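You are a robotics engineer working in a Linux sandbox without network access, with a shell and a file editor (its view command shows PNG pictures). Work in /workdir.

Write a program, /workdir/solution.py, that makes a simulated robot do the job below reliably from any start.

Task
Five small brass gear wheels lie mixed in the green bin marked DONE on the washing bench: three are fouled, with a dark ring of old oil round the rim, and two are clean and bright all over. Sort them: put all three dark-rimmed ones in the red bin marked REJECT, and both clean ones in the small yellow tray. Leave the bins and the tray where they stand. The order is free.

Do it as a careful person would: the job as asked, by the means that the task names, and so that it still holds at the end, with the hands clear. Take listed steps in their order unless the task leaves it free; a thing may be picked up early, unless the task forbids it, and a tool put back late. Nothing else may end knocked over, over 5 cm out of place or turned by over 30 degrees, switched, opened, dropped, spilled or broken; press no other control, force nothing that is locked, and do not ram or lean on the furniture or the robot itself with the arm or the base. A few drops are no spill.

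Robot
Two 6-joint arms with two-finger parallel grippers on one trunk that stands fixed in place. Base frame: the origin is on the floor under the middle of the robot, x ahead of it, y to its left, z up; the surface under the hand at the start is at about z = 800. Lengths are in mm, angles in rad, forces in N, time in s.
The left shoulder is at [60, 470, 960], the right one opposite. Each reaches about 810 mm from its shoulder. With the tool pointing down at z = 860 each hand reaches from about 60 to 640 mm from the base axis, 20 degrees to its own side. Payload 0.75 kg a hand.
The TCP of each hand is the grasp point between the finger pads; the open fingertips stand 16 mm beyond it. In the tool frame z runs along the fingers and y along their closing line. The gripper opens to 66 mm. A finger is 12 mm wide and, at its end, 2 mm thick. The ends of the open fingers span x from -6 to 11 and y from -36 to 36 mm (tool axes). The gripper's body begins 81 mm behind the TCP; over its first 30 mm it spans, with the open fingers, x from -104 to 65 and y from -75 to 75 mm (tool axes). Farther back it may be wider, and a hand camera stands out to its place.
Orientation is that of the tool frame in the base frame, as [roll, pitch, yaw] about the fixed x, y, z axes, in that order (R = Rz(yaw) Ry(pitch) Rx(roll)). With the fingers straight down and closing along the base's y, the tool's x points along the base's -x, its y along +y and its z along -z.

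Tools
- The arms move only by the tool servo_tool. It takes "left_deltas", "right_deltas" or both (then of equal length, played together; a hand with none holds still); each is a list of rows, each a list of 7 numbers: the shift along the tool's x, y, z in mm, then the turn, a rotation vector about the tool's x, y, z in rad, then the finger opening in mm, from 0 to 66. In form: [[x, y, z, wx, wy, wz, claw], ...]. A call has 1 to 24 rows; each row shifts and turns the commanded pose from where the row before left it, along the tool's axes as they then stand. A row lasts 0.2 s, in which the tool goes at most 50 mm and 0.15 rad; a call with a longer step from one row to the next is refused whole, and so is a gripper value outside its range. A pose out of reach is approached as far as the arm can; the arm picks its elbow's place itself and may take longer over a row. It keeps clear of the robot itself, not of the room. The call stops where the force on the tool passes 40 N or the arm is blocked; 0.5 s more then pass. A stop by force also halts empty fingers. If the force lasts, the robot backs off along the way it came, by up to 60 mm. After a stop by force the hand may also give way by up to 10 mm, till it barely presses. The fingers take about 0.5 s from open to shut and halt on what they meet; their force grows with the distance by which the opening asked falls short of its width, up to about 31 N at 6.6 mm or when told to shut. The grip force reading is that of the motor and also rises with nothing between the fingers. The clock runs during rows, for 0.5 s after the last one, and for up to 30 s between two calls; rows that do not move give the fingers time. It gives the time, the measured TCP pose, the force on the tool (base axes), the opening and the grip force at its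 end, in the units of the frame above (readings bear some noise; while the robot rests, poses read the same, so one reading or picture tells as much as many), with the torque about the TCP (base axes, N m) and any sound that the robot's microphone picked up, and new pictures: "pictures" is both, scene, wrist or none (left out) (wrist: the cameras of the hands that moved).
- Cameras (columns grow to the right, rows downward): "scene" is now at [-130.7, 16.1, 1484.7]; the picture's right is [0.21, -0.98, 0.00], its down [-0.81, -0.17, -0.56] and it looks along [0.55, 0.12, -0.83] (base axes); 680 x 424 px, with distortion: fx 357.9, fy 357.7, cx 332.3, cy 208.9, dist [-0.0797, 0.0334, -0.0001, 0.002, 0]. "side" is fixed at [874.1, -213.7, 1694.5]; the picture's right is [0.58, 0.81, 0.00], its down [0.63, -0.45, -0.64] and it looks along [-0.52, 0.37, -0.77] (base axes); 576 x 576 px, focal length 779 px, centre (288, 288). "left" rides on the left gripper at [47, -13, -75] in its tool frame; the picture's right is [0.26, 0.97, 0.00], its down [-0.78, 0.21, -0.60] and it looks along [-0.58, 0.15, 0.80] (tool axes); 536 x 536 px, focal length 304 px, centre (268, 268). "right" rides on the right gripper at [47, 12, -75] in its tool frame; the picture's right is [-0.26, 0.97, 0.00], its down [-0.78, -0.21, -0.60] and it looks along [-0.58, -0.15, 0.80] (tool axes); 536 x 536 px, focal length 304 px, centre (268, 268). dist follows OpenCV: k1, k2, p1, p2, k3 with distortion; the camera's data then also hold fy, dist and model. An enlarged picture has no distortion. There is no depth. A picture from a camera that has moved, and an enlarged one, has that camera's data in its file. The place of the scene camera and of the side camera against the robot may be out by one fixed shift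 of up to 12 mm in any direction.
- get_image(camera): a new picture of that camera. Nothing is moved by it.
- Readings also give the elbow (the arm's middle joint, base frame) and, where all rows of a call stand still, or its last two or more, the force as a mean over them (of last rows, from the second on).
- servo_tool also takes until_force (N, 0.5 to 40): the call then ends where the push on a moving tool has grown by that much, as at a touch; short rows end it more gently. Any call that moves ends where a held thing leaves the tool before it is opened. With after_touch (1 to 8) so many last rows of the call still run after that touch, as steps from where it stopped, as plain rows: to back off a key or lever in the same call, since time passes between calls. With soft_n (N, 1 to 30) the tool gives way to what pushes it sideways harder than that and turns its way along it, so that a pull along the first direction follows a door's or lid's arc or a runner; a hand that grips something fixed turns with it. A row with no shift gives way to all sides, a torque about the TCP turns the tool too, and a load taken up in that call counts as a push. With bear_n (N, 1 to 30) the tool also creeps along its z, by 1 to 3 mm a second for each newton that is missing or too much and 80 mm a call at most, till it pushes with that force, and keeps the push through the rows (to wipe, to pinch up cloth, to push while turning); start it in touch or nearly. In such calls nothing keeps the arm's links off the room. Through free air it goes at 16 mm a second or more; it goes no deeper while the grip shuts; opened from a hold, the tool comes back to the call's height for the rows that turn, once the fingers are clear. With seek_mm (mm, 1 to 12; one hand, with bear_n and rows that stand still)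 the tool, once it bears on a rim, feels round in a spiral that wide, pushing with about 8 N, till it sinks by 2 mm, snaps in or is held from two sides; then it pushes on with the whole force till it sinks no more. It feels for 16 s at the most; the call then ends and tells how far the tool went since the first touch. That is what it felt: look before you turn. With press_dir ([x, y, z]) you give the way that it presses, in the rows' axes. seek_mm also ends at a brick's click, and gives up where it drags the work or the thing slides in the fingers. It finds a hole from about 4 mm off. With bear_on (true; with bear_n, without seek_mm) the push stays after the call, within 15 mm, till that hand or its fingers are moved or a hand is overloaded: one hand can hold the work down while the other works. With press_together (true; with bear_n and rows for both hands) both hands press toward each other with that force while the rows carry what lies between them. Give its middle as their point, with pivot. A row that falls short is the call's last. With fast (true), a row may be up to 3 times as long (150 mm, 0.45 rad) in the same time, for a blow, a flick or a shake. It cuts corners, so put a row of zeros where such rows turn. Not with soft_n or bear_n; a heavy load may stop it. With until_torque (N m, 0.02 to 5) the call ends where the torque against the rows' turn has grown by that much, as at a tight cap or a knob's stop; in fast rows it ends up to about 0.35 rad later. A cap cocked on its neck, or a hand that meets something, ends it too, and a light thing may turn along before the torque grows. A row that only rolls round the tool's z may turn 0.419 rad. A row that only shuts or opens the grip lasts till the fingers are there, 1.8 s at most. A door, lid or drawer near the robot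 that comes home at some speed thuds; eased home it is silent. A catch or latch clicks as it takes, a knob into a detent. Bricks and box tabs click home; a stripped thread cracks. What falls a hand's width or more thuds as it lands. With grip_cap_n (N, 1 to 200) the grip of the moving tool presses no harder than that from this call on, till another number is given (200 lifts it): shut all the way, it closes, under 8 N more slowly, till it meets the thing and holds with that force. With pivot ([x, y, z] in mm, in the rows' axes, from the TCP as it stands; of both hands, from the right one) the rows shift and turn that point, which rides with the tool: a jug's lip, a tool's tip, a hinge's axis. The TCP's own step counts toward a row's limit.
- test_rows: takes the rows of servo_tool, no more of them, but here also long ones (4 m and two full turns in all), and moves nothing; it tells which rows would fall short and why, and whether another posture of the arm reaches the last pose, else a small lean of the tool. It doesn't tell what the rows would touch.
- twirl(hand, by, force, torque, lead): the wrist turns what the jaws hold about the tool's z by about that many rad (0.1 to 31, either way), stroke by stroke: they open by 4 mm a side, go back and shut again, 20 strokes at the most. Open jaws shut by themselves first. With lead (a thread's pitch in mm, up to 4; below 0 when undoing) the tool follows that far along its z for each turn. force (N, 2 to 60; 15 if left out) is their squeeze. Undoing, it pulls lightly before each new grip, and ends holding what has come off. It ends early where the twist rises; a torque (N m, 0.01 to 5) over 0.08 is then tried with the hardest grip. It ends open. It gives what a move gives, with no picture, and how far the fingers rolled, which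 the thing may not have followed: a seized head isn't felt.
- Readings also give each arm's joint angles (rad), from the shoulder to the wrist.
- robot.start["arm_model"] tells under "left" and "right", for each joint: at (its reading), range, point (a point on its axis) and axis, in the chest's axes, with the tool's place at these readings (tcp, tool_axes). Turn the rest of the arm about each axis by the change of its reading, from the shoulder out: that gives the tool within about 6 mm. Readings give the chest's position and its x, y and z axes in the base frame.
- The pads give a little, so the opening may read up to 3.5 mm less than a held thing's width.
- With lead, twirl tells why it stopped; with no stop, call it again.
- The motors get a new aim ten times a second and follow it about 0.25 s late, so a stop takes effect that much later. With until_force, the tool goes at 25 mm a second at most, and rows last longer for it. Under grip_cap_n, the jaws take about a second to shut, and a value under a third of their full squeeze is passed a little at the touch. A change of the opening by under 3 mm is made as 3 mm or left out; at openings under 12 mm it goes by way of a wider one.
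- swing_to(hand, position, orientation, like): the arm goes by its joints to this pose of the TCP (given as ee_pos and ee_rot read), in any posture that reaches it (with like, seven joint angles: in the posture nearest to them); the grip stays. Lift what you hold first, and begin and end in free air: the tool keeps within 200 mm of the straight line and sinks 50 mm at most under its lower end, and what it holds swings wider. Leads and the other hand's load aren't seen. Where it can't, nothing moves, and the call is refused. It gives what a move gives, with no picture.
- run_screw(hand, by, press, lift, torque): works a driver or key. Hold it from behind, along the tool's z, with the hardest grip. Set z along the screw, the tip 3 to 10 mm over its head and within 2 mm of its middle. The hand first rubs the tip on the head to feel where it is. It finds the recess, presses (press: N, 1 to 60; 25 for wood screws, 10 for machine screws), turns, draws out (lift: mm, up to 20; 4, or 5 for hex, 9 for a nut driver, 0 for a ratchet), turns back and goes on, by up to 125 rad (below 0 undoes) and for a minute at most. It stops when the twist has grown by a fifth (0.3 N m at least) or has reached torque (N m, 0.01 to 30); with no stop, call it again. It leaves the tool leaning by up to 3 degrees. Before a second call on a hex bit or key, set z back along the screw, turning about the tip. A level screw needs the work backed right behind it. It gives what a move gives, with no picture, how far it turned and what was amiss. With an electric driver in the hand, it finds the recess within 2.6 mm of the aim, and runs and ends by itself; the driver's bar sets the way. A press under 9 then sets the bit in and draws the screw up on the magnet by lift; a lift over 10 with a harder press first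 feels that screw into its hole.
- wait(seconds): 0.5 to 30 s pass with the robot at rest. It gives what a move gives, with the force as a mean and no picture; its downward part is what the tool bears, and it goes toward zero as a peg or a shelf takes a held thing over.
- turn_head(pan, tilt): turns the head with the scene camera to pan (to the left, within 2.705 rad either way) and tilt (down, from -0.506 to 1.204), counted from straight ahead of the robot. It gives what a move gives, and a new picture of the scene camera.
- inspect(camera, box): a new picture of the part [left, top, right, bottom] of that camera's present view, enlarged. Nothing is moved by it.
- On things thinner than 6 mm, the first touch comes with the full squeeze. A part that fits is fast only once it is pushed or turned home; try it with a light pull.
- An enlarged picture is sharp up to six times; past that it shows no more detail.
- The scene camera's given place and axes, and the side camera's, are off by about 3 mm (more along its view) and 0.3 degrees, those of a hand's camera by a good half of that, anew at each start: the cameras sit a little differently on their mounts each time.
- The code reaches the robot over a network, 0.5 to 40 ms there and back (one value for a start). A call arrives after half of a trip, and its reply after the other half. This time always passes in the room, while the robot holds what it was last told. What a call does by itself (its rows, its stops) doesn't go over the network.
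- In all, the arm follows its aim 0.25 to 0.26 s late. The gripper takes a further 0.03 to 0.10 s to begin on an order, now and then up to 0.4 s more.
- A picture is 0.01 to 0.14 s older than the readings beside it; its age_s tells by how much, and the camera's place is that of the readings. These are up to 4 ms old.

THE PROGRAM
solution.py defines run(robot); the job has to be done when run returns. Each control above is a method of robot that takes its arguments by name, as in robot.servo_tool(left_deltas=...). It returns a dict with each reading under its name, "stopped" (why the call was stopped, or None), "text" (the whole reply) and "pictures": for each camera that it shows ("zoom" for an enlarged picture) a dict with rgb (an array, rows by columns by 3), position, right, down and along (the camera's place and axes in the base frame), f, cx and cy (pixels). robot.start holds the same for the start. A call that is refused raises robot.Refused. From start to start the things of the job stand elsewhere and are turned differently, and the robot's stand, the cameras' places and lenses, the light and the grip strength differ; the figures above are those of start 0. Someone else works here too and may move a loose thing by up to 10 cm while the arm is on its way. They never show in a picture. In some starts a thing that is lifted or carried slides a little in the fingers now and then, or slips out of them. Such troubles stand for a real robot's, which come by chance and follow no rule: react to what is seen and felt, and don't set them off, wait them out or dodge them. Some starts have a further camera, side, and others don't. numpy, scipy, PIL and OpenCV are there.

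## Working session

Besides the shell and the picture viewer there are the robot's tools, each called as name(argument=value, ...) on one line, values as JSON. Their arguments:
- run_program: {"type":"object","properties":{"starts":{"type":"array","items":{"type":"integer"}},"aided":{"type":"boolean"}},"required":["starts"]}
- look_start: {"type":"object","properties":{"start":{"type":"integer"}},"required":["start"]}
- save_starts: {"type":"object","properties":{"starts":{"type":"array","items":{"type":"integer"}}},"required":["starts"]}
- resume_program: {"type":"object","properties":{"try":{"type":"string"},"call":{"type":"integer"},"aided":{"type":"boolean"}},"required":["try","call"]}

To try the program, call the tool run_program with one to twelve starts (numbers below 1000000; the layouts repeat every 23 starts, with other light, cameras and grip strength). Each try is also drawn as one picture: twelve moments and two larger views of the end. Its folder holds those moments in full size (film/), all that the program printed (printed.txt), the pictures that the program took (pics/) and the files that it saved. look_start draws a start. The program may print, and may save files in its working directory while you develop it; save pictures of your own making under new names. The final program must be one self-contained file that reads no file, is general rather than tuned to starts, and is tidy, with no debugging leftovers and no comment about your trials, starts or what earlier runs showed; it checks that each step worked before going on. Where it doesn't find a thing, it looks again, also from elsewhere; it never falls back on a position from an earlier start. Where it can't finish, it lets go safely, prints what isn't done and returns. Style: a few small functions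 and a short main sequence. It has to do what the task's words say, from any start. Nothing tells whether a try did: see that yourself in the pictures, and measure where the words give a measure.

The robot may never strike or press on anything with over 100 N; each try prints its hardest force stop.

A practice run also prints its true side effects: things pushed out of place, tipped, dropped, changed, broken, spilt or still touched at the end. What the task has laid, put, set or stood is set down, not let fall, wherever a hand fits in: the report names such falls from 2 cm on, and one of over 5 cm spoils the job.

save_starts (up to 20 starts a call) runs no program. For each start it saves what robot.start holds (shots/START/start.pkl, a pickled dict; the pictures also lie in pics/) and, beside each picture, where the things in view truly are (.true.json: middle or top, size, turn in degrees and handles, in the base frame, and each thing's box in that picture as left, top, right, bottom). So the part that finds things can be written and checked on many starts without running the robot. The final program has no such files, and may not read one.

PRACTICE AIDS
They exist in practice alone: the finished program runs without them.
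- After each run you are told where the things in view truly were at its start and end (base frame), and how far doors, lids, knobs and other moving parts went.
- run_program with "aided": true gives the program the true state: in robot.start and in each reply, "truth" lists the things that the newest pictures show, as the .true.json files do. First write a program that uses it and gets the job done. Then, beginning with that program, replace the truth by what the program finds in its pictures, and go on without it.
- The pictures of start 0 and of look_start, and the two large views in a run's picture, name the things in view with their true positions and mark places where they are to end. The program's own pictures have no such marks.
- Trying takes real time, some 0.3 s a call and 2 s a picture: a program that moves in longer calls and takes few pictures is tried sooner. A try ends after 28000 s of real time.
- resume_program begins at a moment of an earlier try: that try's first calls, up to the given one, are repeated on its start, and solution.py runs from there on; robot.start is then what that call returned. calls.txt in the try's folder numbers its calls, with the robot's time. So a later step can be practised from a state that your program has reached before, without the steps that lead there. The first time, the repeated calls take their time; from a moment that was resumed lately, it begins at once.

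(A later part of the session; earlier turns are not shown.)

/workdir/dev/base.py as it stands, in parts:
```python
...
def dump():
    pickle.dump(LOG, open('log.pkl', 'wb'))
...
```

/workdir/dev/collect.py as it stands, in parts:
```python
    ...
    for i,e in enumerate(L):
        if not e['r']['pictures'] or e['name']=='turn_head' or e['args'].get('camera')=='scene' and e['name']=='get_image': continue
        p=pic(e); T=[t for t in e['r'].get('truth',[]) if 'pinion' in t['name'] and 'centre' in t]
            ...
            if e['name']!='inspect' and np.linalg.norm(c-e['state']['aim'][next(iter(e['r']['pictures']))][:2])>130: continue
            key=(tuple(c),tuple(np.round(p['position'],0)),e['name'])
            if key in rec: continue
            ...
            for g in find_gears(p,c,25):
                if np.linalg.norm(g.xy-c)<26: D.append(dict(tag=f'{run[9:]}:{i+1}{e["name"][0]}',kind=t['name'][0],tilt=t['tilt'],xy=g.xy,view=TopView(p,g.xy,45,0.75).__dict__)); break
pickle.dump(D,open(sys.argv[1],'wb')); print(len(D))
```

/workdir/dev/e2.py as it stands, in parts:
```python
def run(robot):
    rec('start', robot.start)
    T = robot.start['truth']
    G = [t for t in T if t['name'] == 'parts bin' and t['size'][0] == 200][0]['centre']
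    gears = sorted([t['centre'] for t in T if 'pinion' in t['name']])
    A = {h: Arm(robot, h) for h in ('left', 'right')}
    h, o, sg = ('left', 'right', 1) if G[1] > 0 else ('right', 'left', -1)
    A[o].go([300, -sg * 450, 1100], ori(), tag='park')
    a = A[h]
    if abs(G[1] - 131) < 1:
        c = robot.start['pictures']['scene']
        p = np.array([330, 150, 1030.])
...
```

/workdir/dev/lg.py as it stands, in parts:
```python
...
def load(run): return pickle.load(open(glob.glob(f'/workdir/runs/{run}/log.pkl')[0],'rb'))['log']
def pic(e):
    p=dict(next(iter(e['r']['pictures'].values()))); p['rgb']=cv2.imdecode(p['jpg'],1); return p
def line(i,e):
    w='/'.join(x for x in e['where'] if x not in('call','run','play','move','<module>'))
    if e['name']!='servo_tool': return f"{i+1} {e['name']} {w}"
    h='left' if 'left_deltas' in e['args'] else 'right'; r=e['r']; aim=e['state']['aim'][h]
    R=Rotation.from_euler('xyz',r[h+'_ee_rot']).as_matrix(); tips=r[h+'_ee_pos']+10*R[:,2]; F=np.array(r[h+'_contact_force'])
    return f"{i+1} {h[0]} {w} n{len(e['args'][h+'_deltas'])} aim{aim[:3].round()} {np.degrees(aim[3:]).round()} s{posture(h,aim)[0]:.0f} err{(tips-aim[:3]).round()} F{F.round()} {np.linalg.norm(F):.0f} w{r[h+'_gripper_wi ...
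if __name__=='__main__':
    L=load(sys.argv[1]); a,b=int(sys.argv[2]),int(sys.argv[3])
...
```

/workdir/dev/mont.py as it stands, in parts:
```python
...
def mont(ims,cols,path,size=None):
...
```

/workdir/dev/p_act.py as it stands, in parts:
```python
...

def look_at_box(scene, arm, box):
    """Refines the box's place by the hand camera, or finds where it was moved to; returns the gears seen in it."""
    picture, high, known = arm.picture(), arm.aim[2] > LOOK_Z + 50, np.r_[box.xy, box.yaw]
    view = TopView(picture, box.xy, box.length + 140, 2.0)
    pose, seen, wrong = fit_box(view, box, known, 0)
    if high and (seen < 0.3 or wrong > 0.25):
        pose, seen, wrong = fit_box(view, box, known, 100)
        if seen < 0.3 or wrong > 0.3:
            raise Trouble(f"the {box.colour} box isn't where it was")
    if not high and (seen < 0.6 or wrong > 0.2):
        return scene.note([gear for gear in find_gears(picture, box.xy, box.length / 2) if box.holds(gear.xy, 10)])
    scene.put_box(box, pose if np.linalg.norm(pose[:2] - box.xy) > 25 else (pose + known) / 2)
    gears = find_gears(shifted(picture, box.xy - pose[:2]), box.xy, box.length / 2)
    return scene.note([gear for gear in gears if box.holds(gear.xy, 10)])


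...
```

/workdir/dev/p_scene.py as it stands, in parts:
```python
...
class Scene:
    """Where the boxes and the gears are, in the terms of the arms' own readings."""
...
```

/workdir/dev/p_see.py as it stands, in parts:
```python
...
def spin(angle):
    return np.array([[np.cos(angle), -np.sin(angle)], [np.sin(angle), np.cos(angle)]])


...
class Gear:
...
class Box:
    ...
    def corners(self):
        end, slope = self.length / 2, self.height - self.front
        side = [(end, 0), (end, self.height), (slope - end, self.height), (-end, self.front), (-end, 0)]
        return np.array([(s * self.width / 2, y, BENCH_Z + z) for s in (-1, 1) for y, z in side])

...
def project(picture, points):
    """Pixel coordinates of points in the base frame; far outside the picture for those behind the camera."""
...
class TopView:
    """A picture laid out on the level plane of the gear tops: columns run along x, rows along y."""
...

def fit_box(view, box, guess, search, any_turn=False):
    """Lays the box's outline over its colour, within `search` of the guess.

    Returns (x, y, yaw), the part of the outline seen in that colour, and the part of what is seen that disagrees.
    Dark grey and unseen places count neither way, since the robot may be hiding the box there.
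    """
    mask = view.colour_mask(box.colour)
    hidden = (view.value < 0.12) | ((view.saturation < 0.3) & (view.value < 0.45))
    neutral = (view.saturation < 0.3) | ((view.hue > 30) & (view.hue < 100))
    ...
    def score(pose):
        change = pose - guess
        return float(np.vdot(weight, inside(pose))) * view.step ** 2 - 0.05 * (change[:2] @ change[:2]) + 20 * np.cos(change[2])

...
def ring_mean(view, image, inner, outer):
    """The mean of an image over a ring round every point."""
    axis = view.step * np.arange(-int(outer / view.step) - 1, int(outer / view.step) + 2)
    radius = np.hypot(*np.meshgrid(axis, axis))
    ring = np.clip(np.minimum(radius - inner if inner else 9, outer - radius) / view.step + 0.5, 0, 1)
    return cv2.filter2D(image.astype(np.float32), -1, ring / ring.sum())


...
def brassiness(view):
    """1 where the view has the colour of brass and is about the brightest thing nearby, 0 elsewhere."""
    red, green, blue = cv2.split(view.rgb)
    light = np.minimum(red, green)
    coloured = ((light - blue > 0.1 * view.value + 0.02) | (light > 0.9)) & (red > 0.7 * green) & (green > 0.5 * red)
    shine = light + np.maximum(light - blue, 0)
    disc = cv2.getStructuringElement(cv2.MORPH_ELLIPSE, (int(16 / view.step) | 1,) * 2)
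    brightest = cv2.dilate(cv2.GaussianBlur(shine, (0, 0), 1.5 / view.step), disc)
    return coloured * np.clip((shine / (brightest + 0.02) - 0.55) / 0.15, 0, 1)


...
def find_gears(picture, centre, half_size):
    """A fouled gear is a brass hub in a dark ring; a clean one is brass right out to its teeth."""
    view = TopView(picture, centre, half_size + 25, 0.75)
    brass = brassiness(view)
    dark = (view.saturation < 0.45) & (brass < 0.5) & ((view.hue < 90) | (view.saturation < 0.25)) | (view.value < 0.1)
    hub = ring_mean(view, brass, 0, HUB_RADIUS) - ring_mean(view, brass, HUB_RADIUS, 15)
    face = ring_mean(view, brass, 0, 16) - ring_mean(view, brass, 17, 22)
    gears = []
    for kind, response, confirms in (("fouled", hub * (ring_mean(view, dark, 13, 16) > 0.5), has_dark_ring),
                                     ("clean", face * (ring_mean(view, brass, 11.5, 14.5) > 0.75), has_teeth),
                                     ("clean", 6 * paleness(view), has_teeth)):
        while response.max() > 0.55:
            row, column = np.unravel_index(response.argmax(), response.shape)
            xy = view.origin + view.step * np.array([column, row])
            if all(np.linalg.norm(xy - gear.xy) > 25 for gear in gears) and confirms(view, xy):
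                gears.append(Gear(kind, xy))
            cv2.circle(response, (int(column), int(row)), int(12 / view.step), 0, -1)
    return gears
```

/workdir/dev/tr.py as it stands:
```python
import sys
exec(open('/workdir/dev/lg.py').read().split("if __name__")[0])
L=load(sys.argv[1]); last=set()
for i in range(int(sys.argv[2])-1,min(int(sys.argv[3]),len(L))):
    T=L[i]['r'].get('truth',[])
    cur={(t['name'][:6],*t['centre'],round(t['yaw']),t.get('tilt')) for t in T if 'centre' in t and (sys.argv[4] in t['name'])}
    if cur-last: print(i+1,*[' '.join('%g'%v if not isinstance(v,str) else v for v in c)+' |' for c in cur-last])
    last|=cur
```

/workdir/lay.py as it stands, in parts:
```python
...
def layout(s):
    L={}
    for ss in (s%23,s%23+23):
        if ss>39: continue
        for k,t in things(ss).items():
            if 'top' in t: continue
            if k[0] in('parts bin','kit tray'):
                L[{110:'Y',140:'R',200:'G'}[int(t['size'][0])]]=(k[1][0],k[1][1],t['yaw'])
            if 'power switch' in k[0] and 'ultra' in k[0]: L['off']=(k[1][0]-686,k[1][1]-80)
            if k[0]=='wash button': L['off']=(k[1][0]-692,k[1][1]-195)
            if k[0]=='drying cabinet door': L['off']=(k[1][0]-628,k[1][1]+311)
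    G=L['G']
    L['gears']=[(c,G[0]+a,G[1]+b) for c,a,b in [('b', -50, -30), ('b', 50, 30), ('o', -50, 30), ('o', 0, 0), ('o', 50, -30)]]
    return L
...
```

View /workdir/pics/a.png

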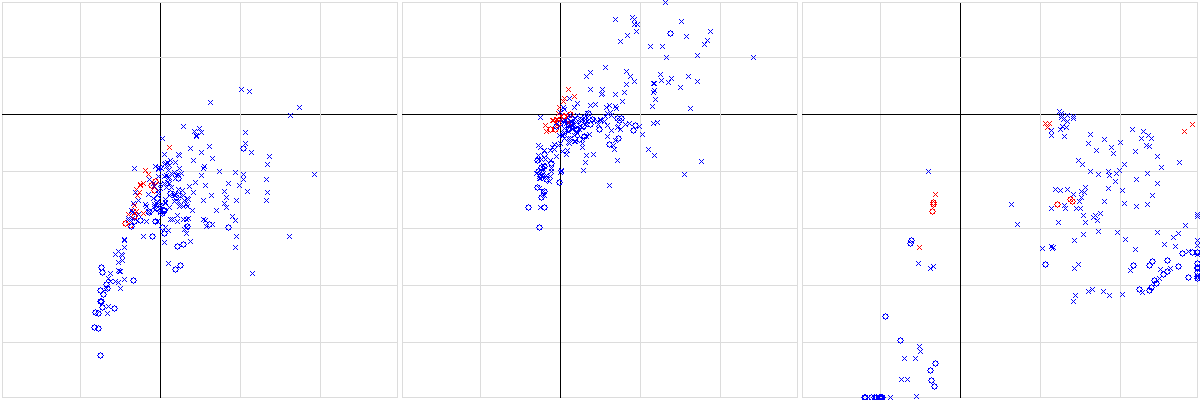

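```bash
cd /workdir && cat > dev/t_hub.py <<'EOF'
import sys
exec(open('/workdir/dev/lg.py').read().split("if __name__")[0])
D=sum((pickle.load(open(f,'rb')) for f in sys.argv[1:]),[])
R={}
for d in D:
    v=TopView.__new__(TopView); v.__dict__=d['view']; xy=d['xy']
    g=np.log(v.rgb.sum(-1)+0.1)
    dog=cv2.GaussianBlur(g,(0,0),0.7/v.step)-cv2.GaussianBlur(g,(0,0),1.5/v.step)
    c=((xy-v.origin)/v.step).round().astype(int)
    h=np.sqrt(ring_mean(v,dog**2,0,7)[c[1],c[0]])
    R.setdefault((d['tag'][-1],'flat' if d['tilt']>100 else 'hub'),[]).append(h*1000)
for k,v in sorted(R.items()): print(k,len(v),np.percentile(v,[0,5,25,50,75,95,100]).round(1))
EOF
python3 dev/t_hub.py /tmp/c1.pkl /tmp/c2.pkl; python3 dev/tr.py 009_start11 1 202 bin | head; python3 dev/tr.py 009_start2 1 216 bin | head;  python3 dev/tr.py 009_start18 1 325 bin | head -20; python3 dev/tr.py 009_start15 1 325 bin | head
```

```text
('g', 'flat') 14 [0.6 0.7 1.2 1.4 2.4 5.2 7.2]
('g', 'hub') 184 [  5.2  12.   16.4  25.   47.5  94.7 125.6]
('i', 'flat') 6 [0.6 0.7 0.7 0.8 0.9 1.1 1.2]
('i', 'hub') 44 [34.3 36.9 43.2 47.9 57.  72.1 73.2]
1 parts  453 355 835 -111 0 | parts  505 138 845 -90 0 |
64 parts  460 352 852 -111 10 |
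65 parts  458 350 835 -109 0 |
69 parts  458 350 836 -109 0 |
72 parts  456 348 835 -108 0 |
74 parts  449 353 835 -106 0 |
105 parts  457 351 835 -105 0 |
119 parts  506 138 845 -90 0 |Traceback (most recent call last):
  File "/workdir/dev/tr.py", line 6, in <module>
    cur={(t['name'][:6],*t['centre'],round(t['yaw']),t.get('tilt')) for t in T if 'centre' in t and (sys.argv[4] in t['name'])}
                                           ~^^^^^^^
KeyError: 'yaw'
Traceback (most recent call last):
  File "/workdir/dev/tr.py", line 6, in <module>
    cur={(t['name'][:6],*t['centre'],round(t['yaw']),t.get('tilt')) for t in T if 'centre' in t and (sys.argv[4] in t['name'])}
                                           ~^^^^^^^
KeyError: 'yaw'
Traceback (most recent call last):
  File "/workdir/dev/tr.py", line 6, in <module>
    cur={(t['name'][:6],*t['centre'],round(t['yaw']),t.get('tilt')) for t in T if 'centre' in t and (sys.argv[4] in t['name'])}
                                           ~^^^^^^^
KeyError: 'yaw'
Traceback (most recent call last):
  File "/workdir/dev/tr.py", line 6, in <module>
    cur={(t['name'][:6],*t['centre'],round(t['yaw']),t.get('tilt')) for t in T if 'centre' in t and (sys.argv[4] in t['name'])}
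                                           ~^^^^^^^
KeyError: 'yaw'
```

```bash
cd /workdir && sed -i "s/round(t\['yaw'\])/round(t.get('yaw',0))/; s/if 'centre' in t and (/if 'centre' in t and 'door' not in t['name'] and (/" dev/tr.py && cat > dev/ev.py <<'EOF'
# bin movements, with what was believed at the time
import sys
exec(open('/workdir/dev/lg.py').read().split("if __name__")[0])
for run in sys.argv[1:]:
    L=load(run); last={}
    for i,e in enumerate(L):
        for t in e['r'].get('truth',[]):
            if t['name'] in('parts bin','kit tray') and 'centre' in t:
                k={200:'green',140:'red',110:'yellow'}.get(int(round(t['size'][0],-1)),'?'); v=np.array([*t['centre'],t.get('yaw',0),t.get('tilt',0)])
                if k in last and np.abs(v-last[k]).max()>2.5:
                    b=e['state']['boxes'].get(k)
                    print(run[4:],k,(v-last[k]).round(),'believed off',None if b is None else (np.array(b[:2])-last[k][:2]).round(),'%.0f'%((np.degrees(b[2])-last[k][3]+45)%90-45) if b else '','|',line(i,e).replace('sort_known_gears/','').replace('carry/','')[:120])
                    last[k]=v
                last.setdefault(k,v)
EOF
python3 dev/ev.py 009_start{0,2,7,11,15,18,19,22}
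```

```text
start2 red [ 7. -3. 17.  0. 10.] believed off [ 63. -27.] -6 | 64 l put_down/settle n6 aim[531. 307. 795.] [ 11. -23. -55.] s440 err[26. -6. 82.] F[-2.  1.  3.] 4 w34.1 STOP
start2 red [ -2.  -2. -17.   2. -10.] believed off [ 56. -24.] -6 | 65 l hover/travel/rise n6 aim[576. 275. 958.] [ 18. -26. -55.] s445 err[-46.  64. -12.] F[15. -3. -5.] 16 w34.1
start2 red [-9.  3.  0.  3.  0.] believed off [ 60. -22.] -5 | 74 l hover/travel/rise n8 aim[547. 286. 958.] [ 11. -20. -88.] s467 err[-30.  48. -14.] F[  0.  -1. -11.] 11 w19.4
start2 red [ 8. -2.  0.  1.  0.] believed off [ 31. -12.] -4 | 105 l put_down/settle n4 aim[533. 330. 813.] [ 19.  -3. -16.] s430 err[-3. -0.  4.] F[-12.   4.   5.] 14 w34.1
start11 red [ 1.  7. 12.  1.  7.] believed off [ 2. 44.] -1 | 50 l put_down/settle n1 aim[438. 497. 858.] [ 0.  0. 82.] s393 err[ 4. -9.  6.] F[ 4. -3.  6.] 8 w34.3
start11 red [ 0. 13.  2. -1.  1.] believed off [ 1. 37.] -2 | 51 l put_down/settle n5 aim[438. 500. 806.] [ 0.  0. 82.] s383 err[ 6. -8. 16.] F[-2. -5. 30.] 30 w34.3
start11 red [1. 3. 4. 0. 3.] believed off [ 1. 24.] -1 | 53 l put_down/set_opening n3 aim[437. 499. 796.] [ 0.  0. 82.] s380 err[10. -7. 20.] F[-9. -6. 31.] 33 w43.2
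start11 red [ -1.   3. -18.   1. -11.] believed off [ 0. 21.] -1 | 54 l put_down/rise n10 aim[437. 499. 958.] [ 0.  0. 82.] s431 err[ -3.  -3. -15.] F[ -2.  -0. -10.] 10 w42.2
start15 red [-3.  2.  0. -1.  0.] believed off [-5.  4.] -2 | 114 r put_down/set_opening n3 aim[367. 140. 820.] [ 4. 29. 98.] s588 err[ 6. -4.  2.] F[4. 2. 5.] 6 w41.8
start18 red [8. 0. 1. 0. 1.] believed off [29.  2.] 8 | 136 l put_down/settle n4 aim[492. 161. 814.] [12.  2.  9.] s503 err[-3. -4. 10.] F[-12.   8.   9.] 17 w34.6
start18 red [ 3. -2. -1.  1. -1.] believed off [21.  2.] 8 | 139 l put_down/rise n9 aim[493. 162. 958.] [12.  2.  9.] s520 err[-29.  -1. -20.] F[ 1.  1. -8.] 8 w42.2
start18 green [  4. -10.   0.   1.   0.] believed off [  7. -19.] 3 | 213 l pick_up/settle n4 aim[435. -95. 813.] [  5. -29. -92.] s586 err[ 8.  1. 20.] F[-5.  9.  6.] 12 w51.0
start18 green [-1. -4.  0.  2.  0.] believed off [ 3. -9.] 2 | 217 l pick_up n5 aim[ 440. -103.  854.] [  5. -29. -92.] s586 err[ -4.  16. -23.] F[  7. -11.  -6.] 15 w51.0
start18 red [ 0. -3.  5.  0.  3.] believed off [-2.  0.] 3 | 243 r put_down/settle n1 aim[443.  99. 858.] [ 8. 34. 75.] s559 err[  1. -18.  10.] F[18. 21.  8.] 29 w34.2
start18 red [-1.  1. -5.  0. -3.] believed off [-2.  3.] 3 | 244 r put_down/settle n5 aim[439.  95. 810.] [ 8. 34. 75.] s570 err[ 4. 10. 39.] F[-4. -4. 20.] 20 w34.1
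start18 red [ 1. -6.  9. -1.  5.] believed off [-1.  2.] 3 | 246 r put_down/settle n6 aim[439.  79. 788.] [ 8. 34. 75.] s557 err[ 9. 22. 62.] F[12. 19. 25.] 33 w34.1
start18 red [ 24. -49.  -9. 341.  -5.] believed off [-2.  8.] 4 | 247 r hover/travel/rise n10 aim[439.  79. 958.] [ 8. 34. 75.] s505 err[-19. -88. -14.] F[14. 15. -3.] 20 w34.1
start18 green [ -4. -10.   0.   3.   0.] believed off [  6. -17.] 2 | 247 r hover/travel/rise n10 aim[439.  79. 958.] [ 8. 34. 75.] s505 err[-19. -88. -14.] F[14. 15. -3.] 20 w34.1
start18 red [ 9. 11.  0. -1.  0.] believed off [-30.  57.] 23 | 273 r put_down/settle n5 aim[403.   0. 806.] [ 7.  1. 95.] s566 err[ 1. 12. 59.] F[0. 2. 2.] 3 w34.1 STOP
start18 red [5. 7. 0. 0. 0.] believed off [-40.  43.] 24 | 282 r put_down/settle n5 aim[402.  -3. 807.] [  6.   2. -80.] s564 err[ 4.  2. 13.] F[ 1.  1. 10.] 10 w34.1
start18 red [ 3.  2.  0. -1.  0.] believed off [-45.  36.] 24 | 284 r put_down/set_opening n3 aim[399.  -6. 798.] [  6.   2. -80.] s559 err[ 7.  5. 20.] F[ 6. 10. 16.] 20 w41.8
start18 red [-1.  5.  0. -1.  0.] believed off [-36.  35.] 25 | 298 l pick_up n5 aim[405.  -1. 854.] [  4.   0. -86.] s584 err[ 2. -2.  4.] F[-18.  25.  -2.] 31 w51.0
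start18 red [ 0.  3.  0. -1.  0.] believed off [-35.  32.] 26 | 306 l hover/travel/rise n9 aim[402.   7. 958.] [  8.  -5. -86.] s565 err[-14.  11. -18.] F[ 16. -22.  -0.] 27 w34.6
```

```bash
cd /workdir && cat > dev/boxfit.py <<'EOF'
import sys,os
exec(open('/workdir/dev/lg.py').read().split("if __name__")[0])
def cases(runs):
    for run in runs:
        L=load(run); last={}
        for i,e in enumerate(L):
            for t in e['r'].get('truth',[]):
                if t['name'] in('parts bin','kit tray') and 'centre' in t:
                    last[{200:'green',140:'red',110:'yellow'}.get(int(round(t['size'][0],-1)),'?')]=np.array([*t['centre'][:2],np.radians(t.get('yaw',0))])
            if 'look_at_box' in e['where']:
                h=next(iter(e['r']['pictures'])); aim=e['state']['aim'][h]
                k=min(('red','yellow'),key=lambda k:np.linalg.norm(aim[:2]-np.array(e['state']['boxes'][k][:2])))
                p=pic(e)
                prev=next(x for x in L[i::-1] if x['name']=='servo_tool')['r']
                R=Rotation.from_euler('xyz',prev[h+'_ee_rot']).as_matrix(); q=prev[h+'_ee_pos']+10*R[:,2]
                yield dict(tag=f'{run[9:]}:{i+1}',k=k,pic=p,tips=q,R=R,width=prev[h+'_gripper_width'],held=e['state']['load'][h],high=aim[2]>900,true=last[k].copy(),known=np.array(e['state']['boxes'][k]))
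def masked(c):
    p=dict(c['pic'])
    if c['held']: p['rgb']=cv2.circle(p['rgb'].copy(),tuple(map(int,project(p,c['tips']))),int(p['f']*27/np.linalg.norm(c['tips']-p['position'])),(0,0,0),-1)
    return p
def draw(p,b,pose,col):
    C=b.corners(); P=np.c_[C[:,:2]@spin(pose[2]).T+pose[:2],C[:,2]]
    for a,z in [(i,(i+1)%5) for i in range(5)]+[(5+i,5+(i+1)%5) for i in range(5)]+[(i,i+5) for i in range(5)]:
        u=project(p,np.linspace(P[a],P[z],8)); cv2.polylines(p['rgb'],[u.astype(np.int32)],False,col,1)
if __name__=='__main__':
    ims=[]; E={}
    for c in cases(sys.argv[1:]):
        b=Scene().boxes[c['k']]; p=masked(c); g=c['true'].copy(); per=np.pi/2 if c['k']=='yellow' else np.pi
        g[2]=c['known'][2]+(g[2]-c['known'][2]+per/2)%per-per/2
        pose,seen,wrong=fit_box(TopView(p,g[:2],b.length+140,2.),b,g,0); err=np.linalg.norm(pose[:2]-g[:2])
        E.setdefault((c['k'],c['high'],c['held']),[]).append(err)
        if err>18 and c['high']:
            p['rgb']=p['rgb'].copy(); draw(p,b,g,(0,255,255)); draw(p,b,pose,(255,255,0)); im=cv2.resize(p['rgb'],(360,360),interpolation=cv2.INTER_AREA)
            cv2.putText(im,f"{c['tag']} {err:.0f} {seen:.2f} {wrong:.2f}",(3,16),0,0.55,(255,0,255),2); ims.append(im)
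    for k,v in sorted(E.items()): print(k,len(v),np.percentile(v,[25,50,75,90,100]).round())
    if ims: mont(ims[:8],4,'/workdir/pics/a.png')
EOF
python3 dev/boxfit.py 009_start{0,2,7,11,15,18,19,22}
```

```text
('red', np.False_, True) 26 [ 5.  8. 18. 31. 55.]
('red', np.True_, False) 23 [ 3.  6. 10. 17. 19.]
('red', np.True_, True) 40 [ 5.  8. 15. 32. 73.]
('yellow', np.False_, True) 16 [ 3.  4.  7. 12. 13.]
('yellow', np.True_, False) 16 [2. 5. 7. 9. 9.]
('yellow', np.True_, True) 17 [ 2.  5.  8.  9. 11.]
```

View /workdir/pics/a.png

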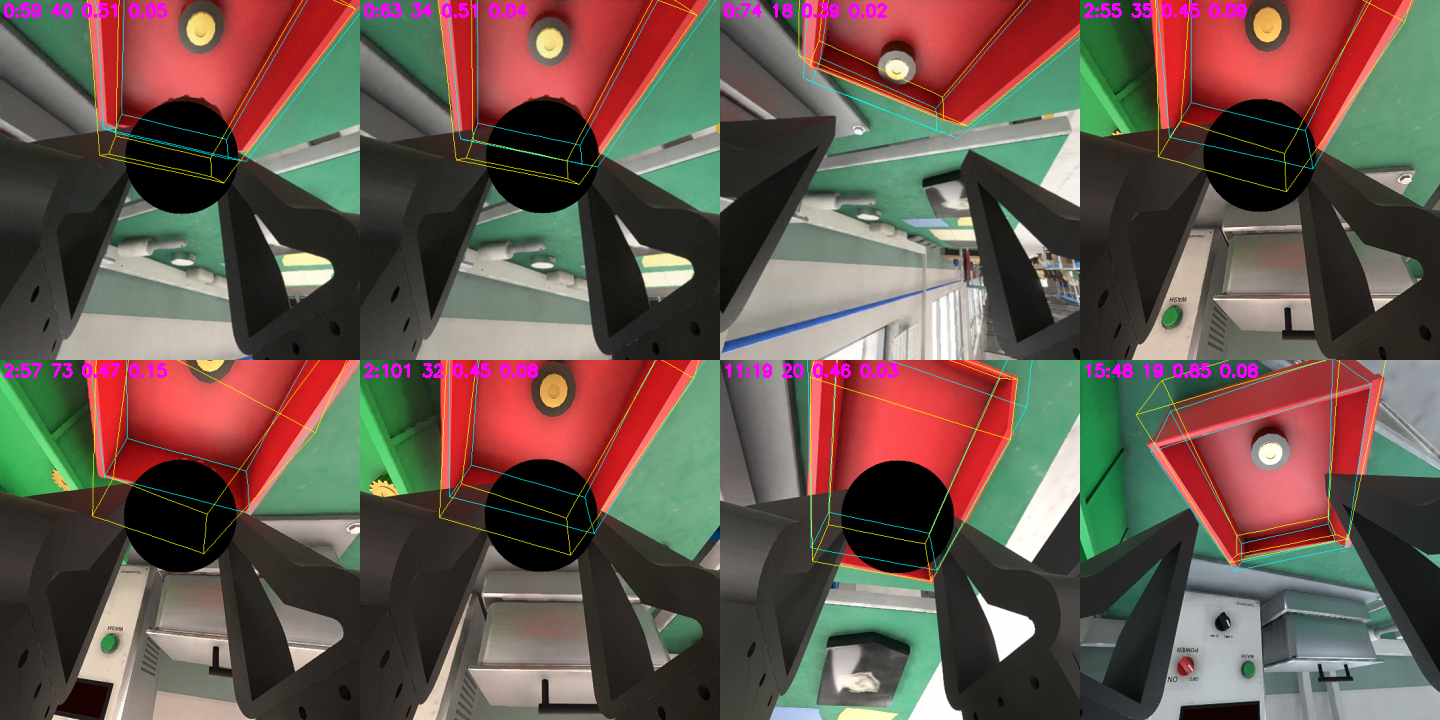

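```bash
cd /workdir && sed -i 's/def fit_box(view, box, guess, search, any_turn=False):/def fit_box(view, box, guess, search, any_turn=False, hold=0.05):/; s/- 0.05 \* (change\[:2\] @ change\[:2\]) + 20 \* np.cos(change\[2\])/- hold * (change[:2] @ change[:2] + (0 if any_turn else (80 * change[2]) ** 2)) + 20 * np.cos(change[2])/' dev/p_see.py && cat > dev/land.py <<'EOF'
import sys
exec(open('/workdir/dev/boxfit.py').read().split("if __name__=='__main__':\n    ims")[0])
E={}
for run in sys.argv[1:]:
    L=load(run); C={int(c['tag'].split(':')[1])-1:c for c in cases([run])}
    first=next(e for e in L if 'pick_up' in e['where'])['state']; raw={k:np.array(v)-np.r_[first['offset'],0] for k,v in first['boxes'].items()}
    offs=[]
    for i,e in enumerate(L):
        if 'pick_up' in e['where'] and 'set_opening' in e['where']: offs.append(e['state']['offset'])
        if 'put_down' in e['where'] and 'set_opening' in e['where'] and e['r'][('left' if 'left_deltas' in e['args'] else 'right')+'_gripper_width']<50:
            js=[j for j in C if i-8<j<i and C[j]['held']]
            if len(js)<2: continue
            lo,hi=C[js[-1]],C[js[-2]]; k=lo['k']; h='left' if 'left_deltas' in e['args'] else 'right'; r=e['r']
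            tp=(r[h+'_ee_pos']+10*Rotation.from_euler('xyz',r[h+'_ee_rot']).as_matrix()[:,2])[:2]
            g=min((t for t in r['truth'] if 'pinion' in t['name']),key=lambda t:np.linalg.norm(t['centre'][:2]-tp))
            if np.linalg.norm(g['centre'][:2]-tp)>25 or np.linalg.norm(lo['true'][:2]-next(iter(c for c in C.values() if c['k']==k))['true'][:2])>3: continue
            ideal=lo['true'][:2]+tp-g['centre'][:2]
            b=Scene().boxes[k]; o={}
            o['last']=raw[k][:2]+offs[-1]; o['mean']=raw[k][:2]+np.mean(offs,0); g0=np.r_[o['mean'],raw[k][2]]
            for hold in (0.05,3,10):
                for n,c in(('hi',hi),('lo',lo)): o[f'{n}{hold}']=fit_box(TopView(masked(c),g0[:2],b.length+40,2.),b,g0,0,hold=hold)[0][:2]
            o['mix']=(o['mean']+o['lo3'])/2; o['mix3']=(o['mean']+o['lo3']+o['hi3'])/3; o['world']=lo['true'][:2]
            for n,v in o.items(): E.setdefault((k,n),[]).append(np.linalg.norm(v-ideal))
for k,v in sorted(E.items()): print(k,len(v),np.percentile(v,[50,75,90,100]).round(1))
EOF
python3 dev/land.py 009_start{0,2,7,11,15,18,19,22}
```

```text
('red', 'hi0.05') 19 [ 8.5 10.1 19.3 25.6]
('red', 'hi10') 19 [ 6.4  8.2 10.  16.1]
('red', 'hi3') 19 [ 6.8  9.7 14.6 19.7]
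('red', 'last') 19 [ 7.6 10.6 12.7 16.4]
('red', 'lo0.05') 19 [ 9.9 18.2 38.5 57.3]
('red', 'lo10') 19 [ 7.5  8.6 11.4 12.4]
('red', 'lo3') 19 [ 5.6  9.9 16.  27.5]
('red', 'mean') 19 [ 7.1 11.3 13.6 16.7]
('red', 'mix') 19 [ 6.6  9.9 11.2 16.9]
('red', 'mix3') 19 [ 6.7  8.7 11.2 12.1]
('red', 'world') 19 [3.6 5.3 6.3 7.5]
('yellow', 'hi0.05') 16 [ 4.5  7.3  8.3 13.5]
('yellow', 'hi10') 16 [ 4.9  8.6  9.6 12.8]
('yellow', 'hi3') 16 [ 4.3  6.3  8.6 12.6]
('yellow', 'last') 16 [ 9.3 15.4 18.2 21.8]
('yellow', 'lo0.05') 16 [ 5.7 10.1 11.6 14.7]
('yellow', 'lo10') 16 [ 6.1  7.4 10.4 13.7]
('yellow', 'lo3') 16 [ 4.7  6.4  8.3 11.6]
('yellow', 'mean') 16 [ 8.4 10.6 15.2 20.1]
('yellow', 'mix') 16 [ 6.6  8.8 11.  11.7]
('yellow', 'mix3') 16 [5.4 8.5 8.8 9.8]
('yellow', 'world') 16 [ 4.6  6.7  9.4 11.5]
```

```bash
cd /workdir && cat > dev/lowfail.py <<'EOF'
import sys
exec(open('/workdir/dev/lg.py').read().split("if __name__")[0])
ims=[]
for run in sys.argv[1:]:
    L=load(run)
    for i,e in enumerate(L[:-1]):
        if e['name']=='get_image' and 'pick_up' in e['where'] and 'look' in e['where'] and 'hover' not in e['where'] and 'pick_up' not in L[i+1]['where']:
            h=next(iter(e['r']['pictures'])); aim=e['state']['aim'][h]; p=pic(e)
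            print(line(i-1,L[i-1])[:4],aim[:3].round(),np.degrees(aim[3:]).round(),[(g.kind[0],g.xy.round()) for g in find_gears(p,aim[:2],110)],'true',[t['centre'][:2] for t in e['r']['truth'] if 'pinion' in t['name'] and np.linalg.norm(t['centre'][:2]-aim[:2])<70])
            im=cv2.resize(p['rgb'],(240,240),interpolation=cv2.INTER_AREA); cv2.putText(im,f'{run[9:]}:{i+1}',(2,14),0,0.5,(255,0,255),2)
            ims.append(np.vstack([im,(TopView(p,aim[:2],60,0.5).rgb*255).astype(np.uint8)[:240,:240]]))
mont(ims,7,'/workdir/pics/a.png')
EOF
python3 dev/lowfail.py 009_start{11,18}
```

```text
144  [468. 128. 854.] [20. 22. 54.] [] true [[455.0, 121.0]]
48 r [ 496. -171.  854.] [  3. -18. -88.] [] true [[504.0, -102.0], [502.0, -180.0]]
59 l [456. -73. 854.] [  6. -29. -89.] [] true [[504.0, -102.0], [455.0, -72.0]]
91 l [462. -71. 854.] [  7. -27. -89.] [] true [[504.0, -102.0], [455.0, -72.0]]
101  [456. -73. 854.] [  7. -28. -88.] [] true [[504.0, -102.0], [455.0, -72.0]]
111  [456. -74. 854.] [  6. -28. -88.] [] true [[504.0, -102.0], [455.0, -72.0]]
217  [ 440. -103.  854.] [  5. -29. -92.] [] true [[438.0, -109.0]]
```

View /workdir/pics/a.png

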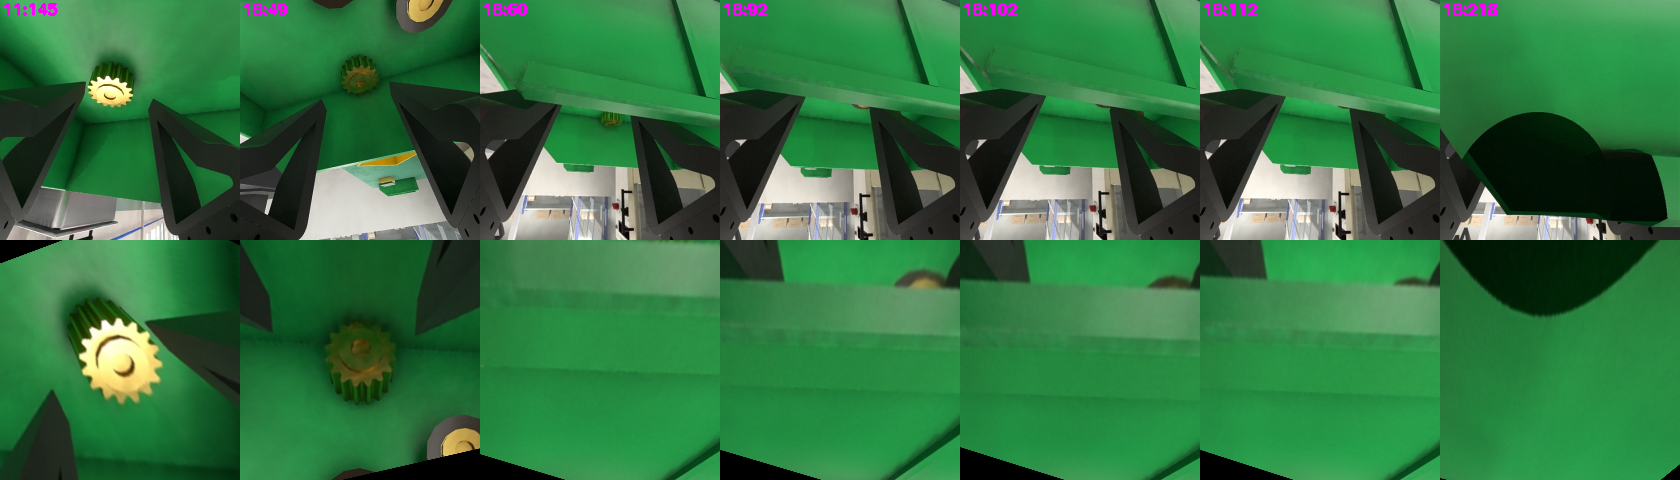

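```bash
cd /workdir && python3 - <<'EOF'
s=open('dev/p_see.py').read()
s=s.replace(" & (red > 0.7 * green) & (green > 0.5 * red)"," & (green > 0.5 * red)")
s=s.replace("                gears.append(Gear(kind, xy))\n","                gears.append(Gear(kind, xy))\n                gears[-1].score = response.max()\n")
open('dev/p_see.py','w').write(s)
EOF
cat > dev/handerr.py <<'EOF'
import sys
exec(open('/workdir/dev/lg.py').read().split("if __name__")[0])
def sh(p,dz): return {**p,'position':p['position']-np.r_[0,0,dz]}
D=[]
for run in sys.argv[2:]:
    L=load(run)
    for i,e in enumerate(L):
        if e['name']=='get_image' and 'pick_up' in e['where']:
            h=next(iter(e['r']['pictures'])); aim=e['state']['aim'][h]; p=pic(e)
            T=[t for t in e['r']['truth'] if 'pinion' in t['name'] and np.linalg.norm(t['centre'][:2]-aim[:2])<28]
            if not T: continue
            c=np.array(T[0]['centre'][:2],float); ray=c-p['position'][:2]; th=np.degrees(np.arctan2(np.linalg.norm(ray),p['position'][2]-819)); u=ray/np.linalg.norm(ray)
            res={}
            for dz in ((0,) if aim[2]>900 else (-12,-9,-6,-3,0,3,6,9,12,15)):
                F=[g for g in find_gears(sh(p,dz),c,20) if np.linalg.norm(g.xy-c)<30]
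                if F: res[dz]=(F[0].score,F[0].xy-c)
            D.append(dict(run=run,i=i,h=h,z=aim[2],th=th,u=u,kind=T[0]['name'][0],res=res))
pickle.dump(D,open(sys.argv[1],'wb'))
EOF
(python3 dev/handerr.py /tmp/h1.pkl 009_start{22,0,2,7} 008_start{1,2} & python3 dev/handerr.py /tmp/h2.pkl 009_start{11,15,18,19} 008_start{7,18} 007_start0; wait)
cat > /tmp/an.py <<'EOF'
import pickle,numpy as np
np.set_printoptions(precision=1,suppress=True)
D=sum((pickle.load(open(f,'rb')) for f in('/tmp/h1.pkl','/tmp/h2.pkl')),[])
for name,lo,hi in(('hover',900,2000),('low',835,900),('bottom',0,835)):
    for a,b in((0,25),(25,42),(42,90)):
        S=[d for d in D if lo<d['z']<=hi and a<=d['th']<b]
        if not S: continue
        e=np.array([(d['res'][0][1]@d['u'],np.cross(np.r_[d['u'],0],np.r_[d['res'][0][1],0])[2]) for d in S if 0 in d['res']])
        o=f"{name} {a}-{b} n{len(S)} seen {len(e)} mean {e.mean(0)} rms {np.sqrt((e**2).mean(0))}"
        for k in 'ob':
          if name!='hover':
            B=[(max(d['res'],key=lambda z:min(d['res'][z][0],1)),d) for d in S if d['res'] and d['kind']==k]
            if B:
              e=np.array([(d['res'][z][1]@d['u'],z) for z,d in B]); o+=f" | {k} multi {len(B)} mean {e.mean(0)} sd {e.std(0)}"
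        print(o)
EOF
python3 /tmp/an.py
```

```text
hover 0-25 n78 seen 71 mean [0.7 0.1] rms [6.4 5.2]
hover 25-42 n32 seen 19 mean [-0.3  0.5] rms [6.4 3.6]
hover 42-90 n1 seen 1 mean [6.7 0.9] rms [6.7 0.9]
low 0-25 n48 seen 48 mean [0.5 0.6] rms [3.3 3.7] | o multi 22 mean [0.  1.6] sd [4.3 3.5] | b multi 26 mean [-1.8  4.6] sd [2.6 2.4]
low 25-42 n38 seen 37 mean [ 1.3 -0.2] rms [4.6 3.6] | o multi 28 mean [-1.6  4.1] sd [3.4 4.2] | b multi 9 mean [-1.2  4.7] sd [6.5 4.7]
low 42-90 n12 seen 6 mean [ 0.6 -0. ] rms [4.9 0.7] | o multi 4 mean [0.8 0. ] sd [2.5 0. ] | b multi 3 mean [-6.5  9. ] sd [2.9 4.2]
bottom 0-25 n8 seen 8 mean [-1.2  1.4] rms [2.8 3.9] | o multi 2 mean [-1.2 -3. ] sd [0.3 0. ] | b multi 6 mean [-1.3  1. ] sd [2.6 1.4]
bottom 25-42 n53 seen 51 mean [0.7 0.1] rms [3.3 3. ] | o multi 31 mean [0.3 1.5] sd [3.4 3.8] | b multi 22 mean [-1.6  1.2] sd [1.2 3.5]
bottom 42-90 n27 seen 22 mean [ 2.9 -0.2] rms [5.  2.8] | o multi 17 mean [1.3 1.4] sd [3.4 4.9] | b multi 8 mean [-3.7  4.9] sd [2.3 3.7]
```

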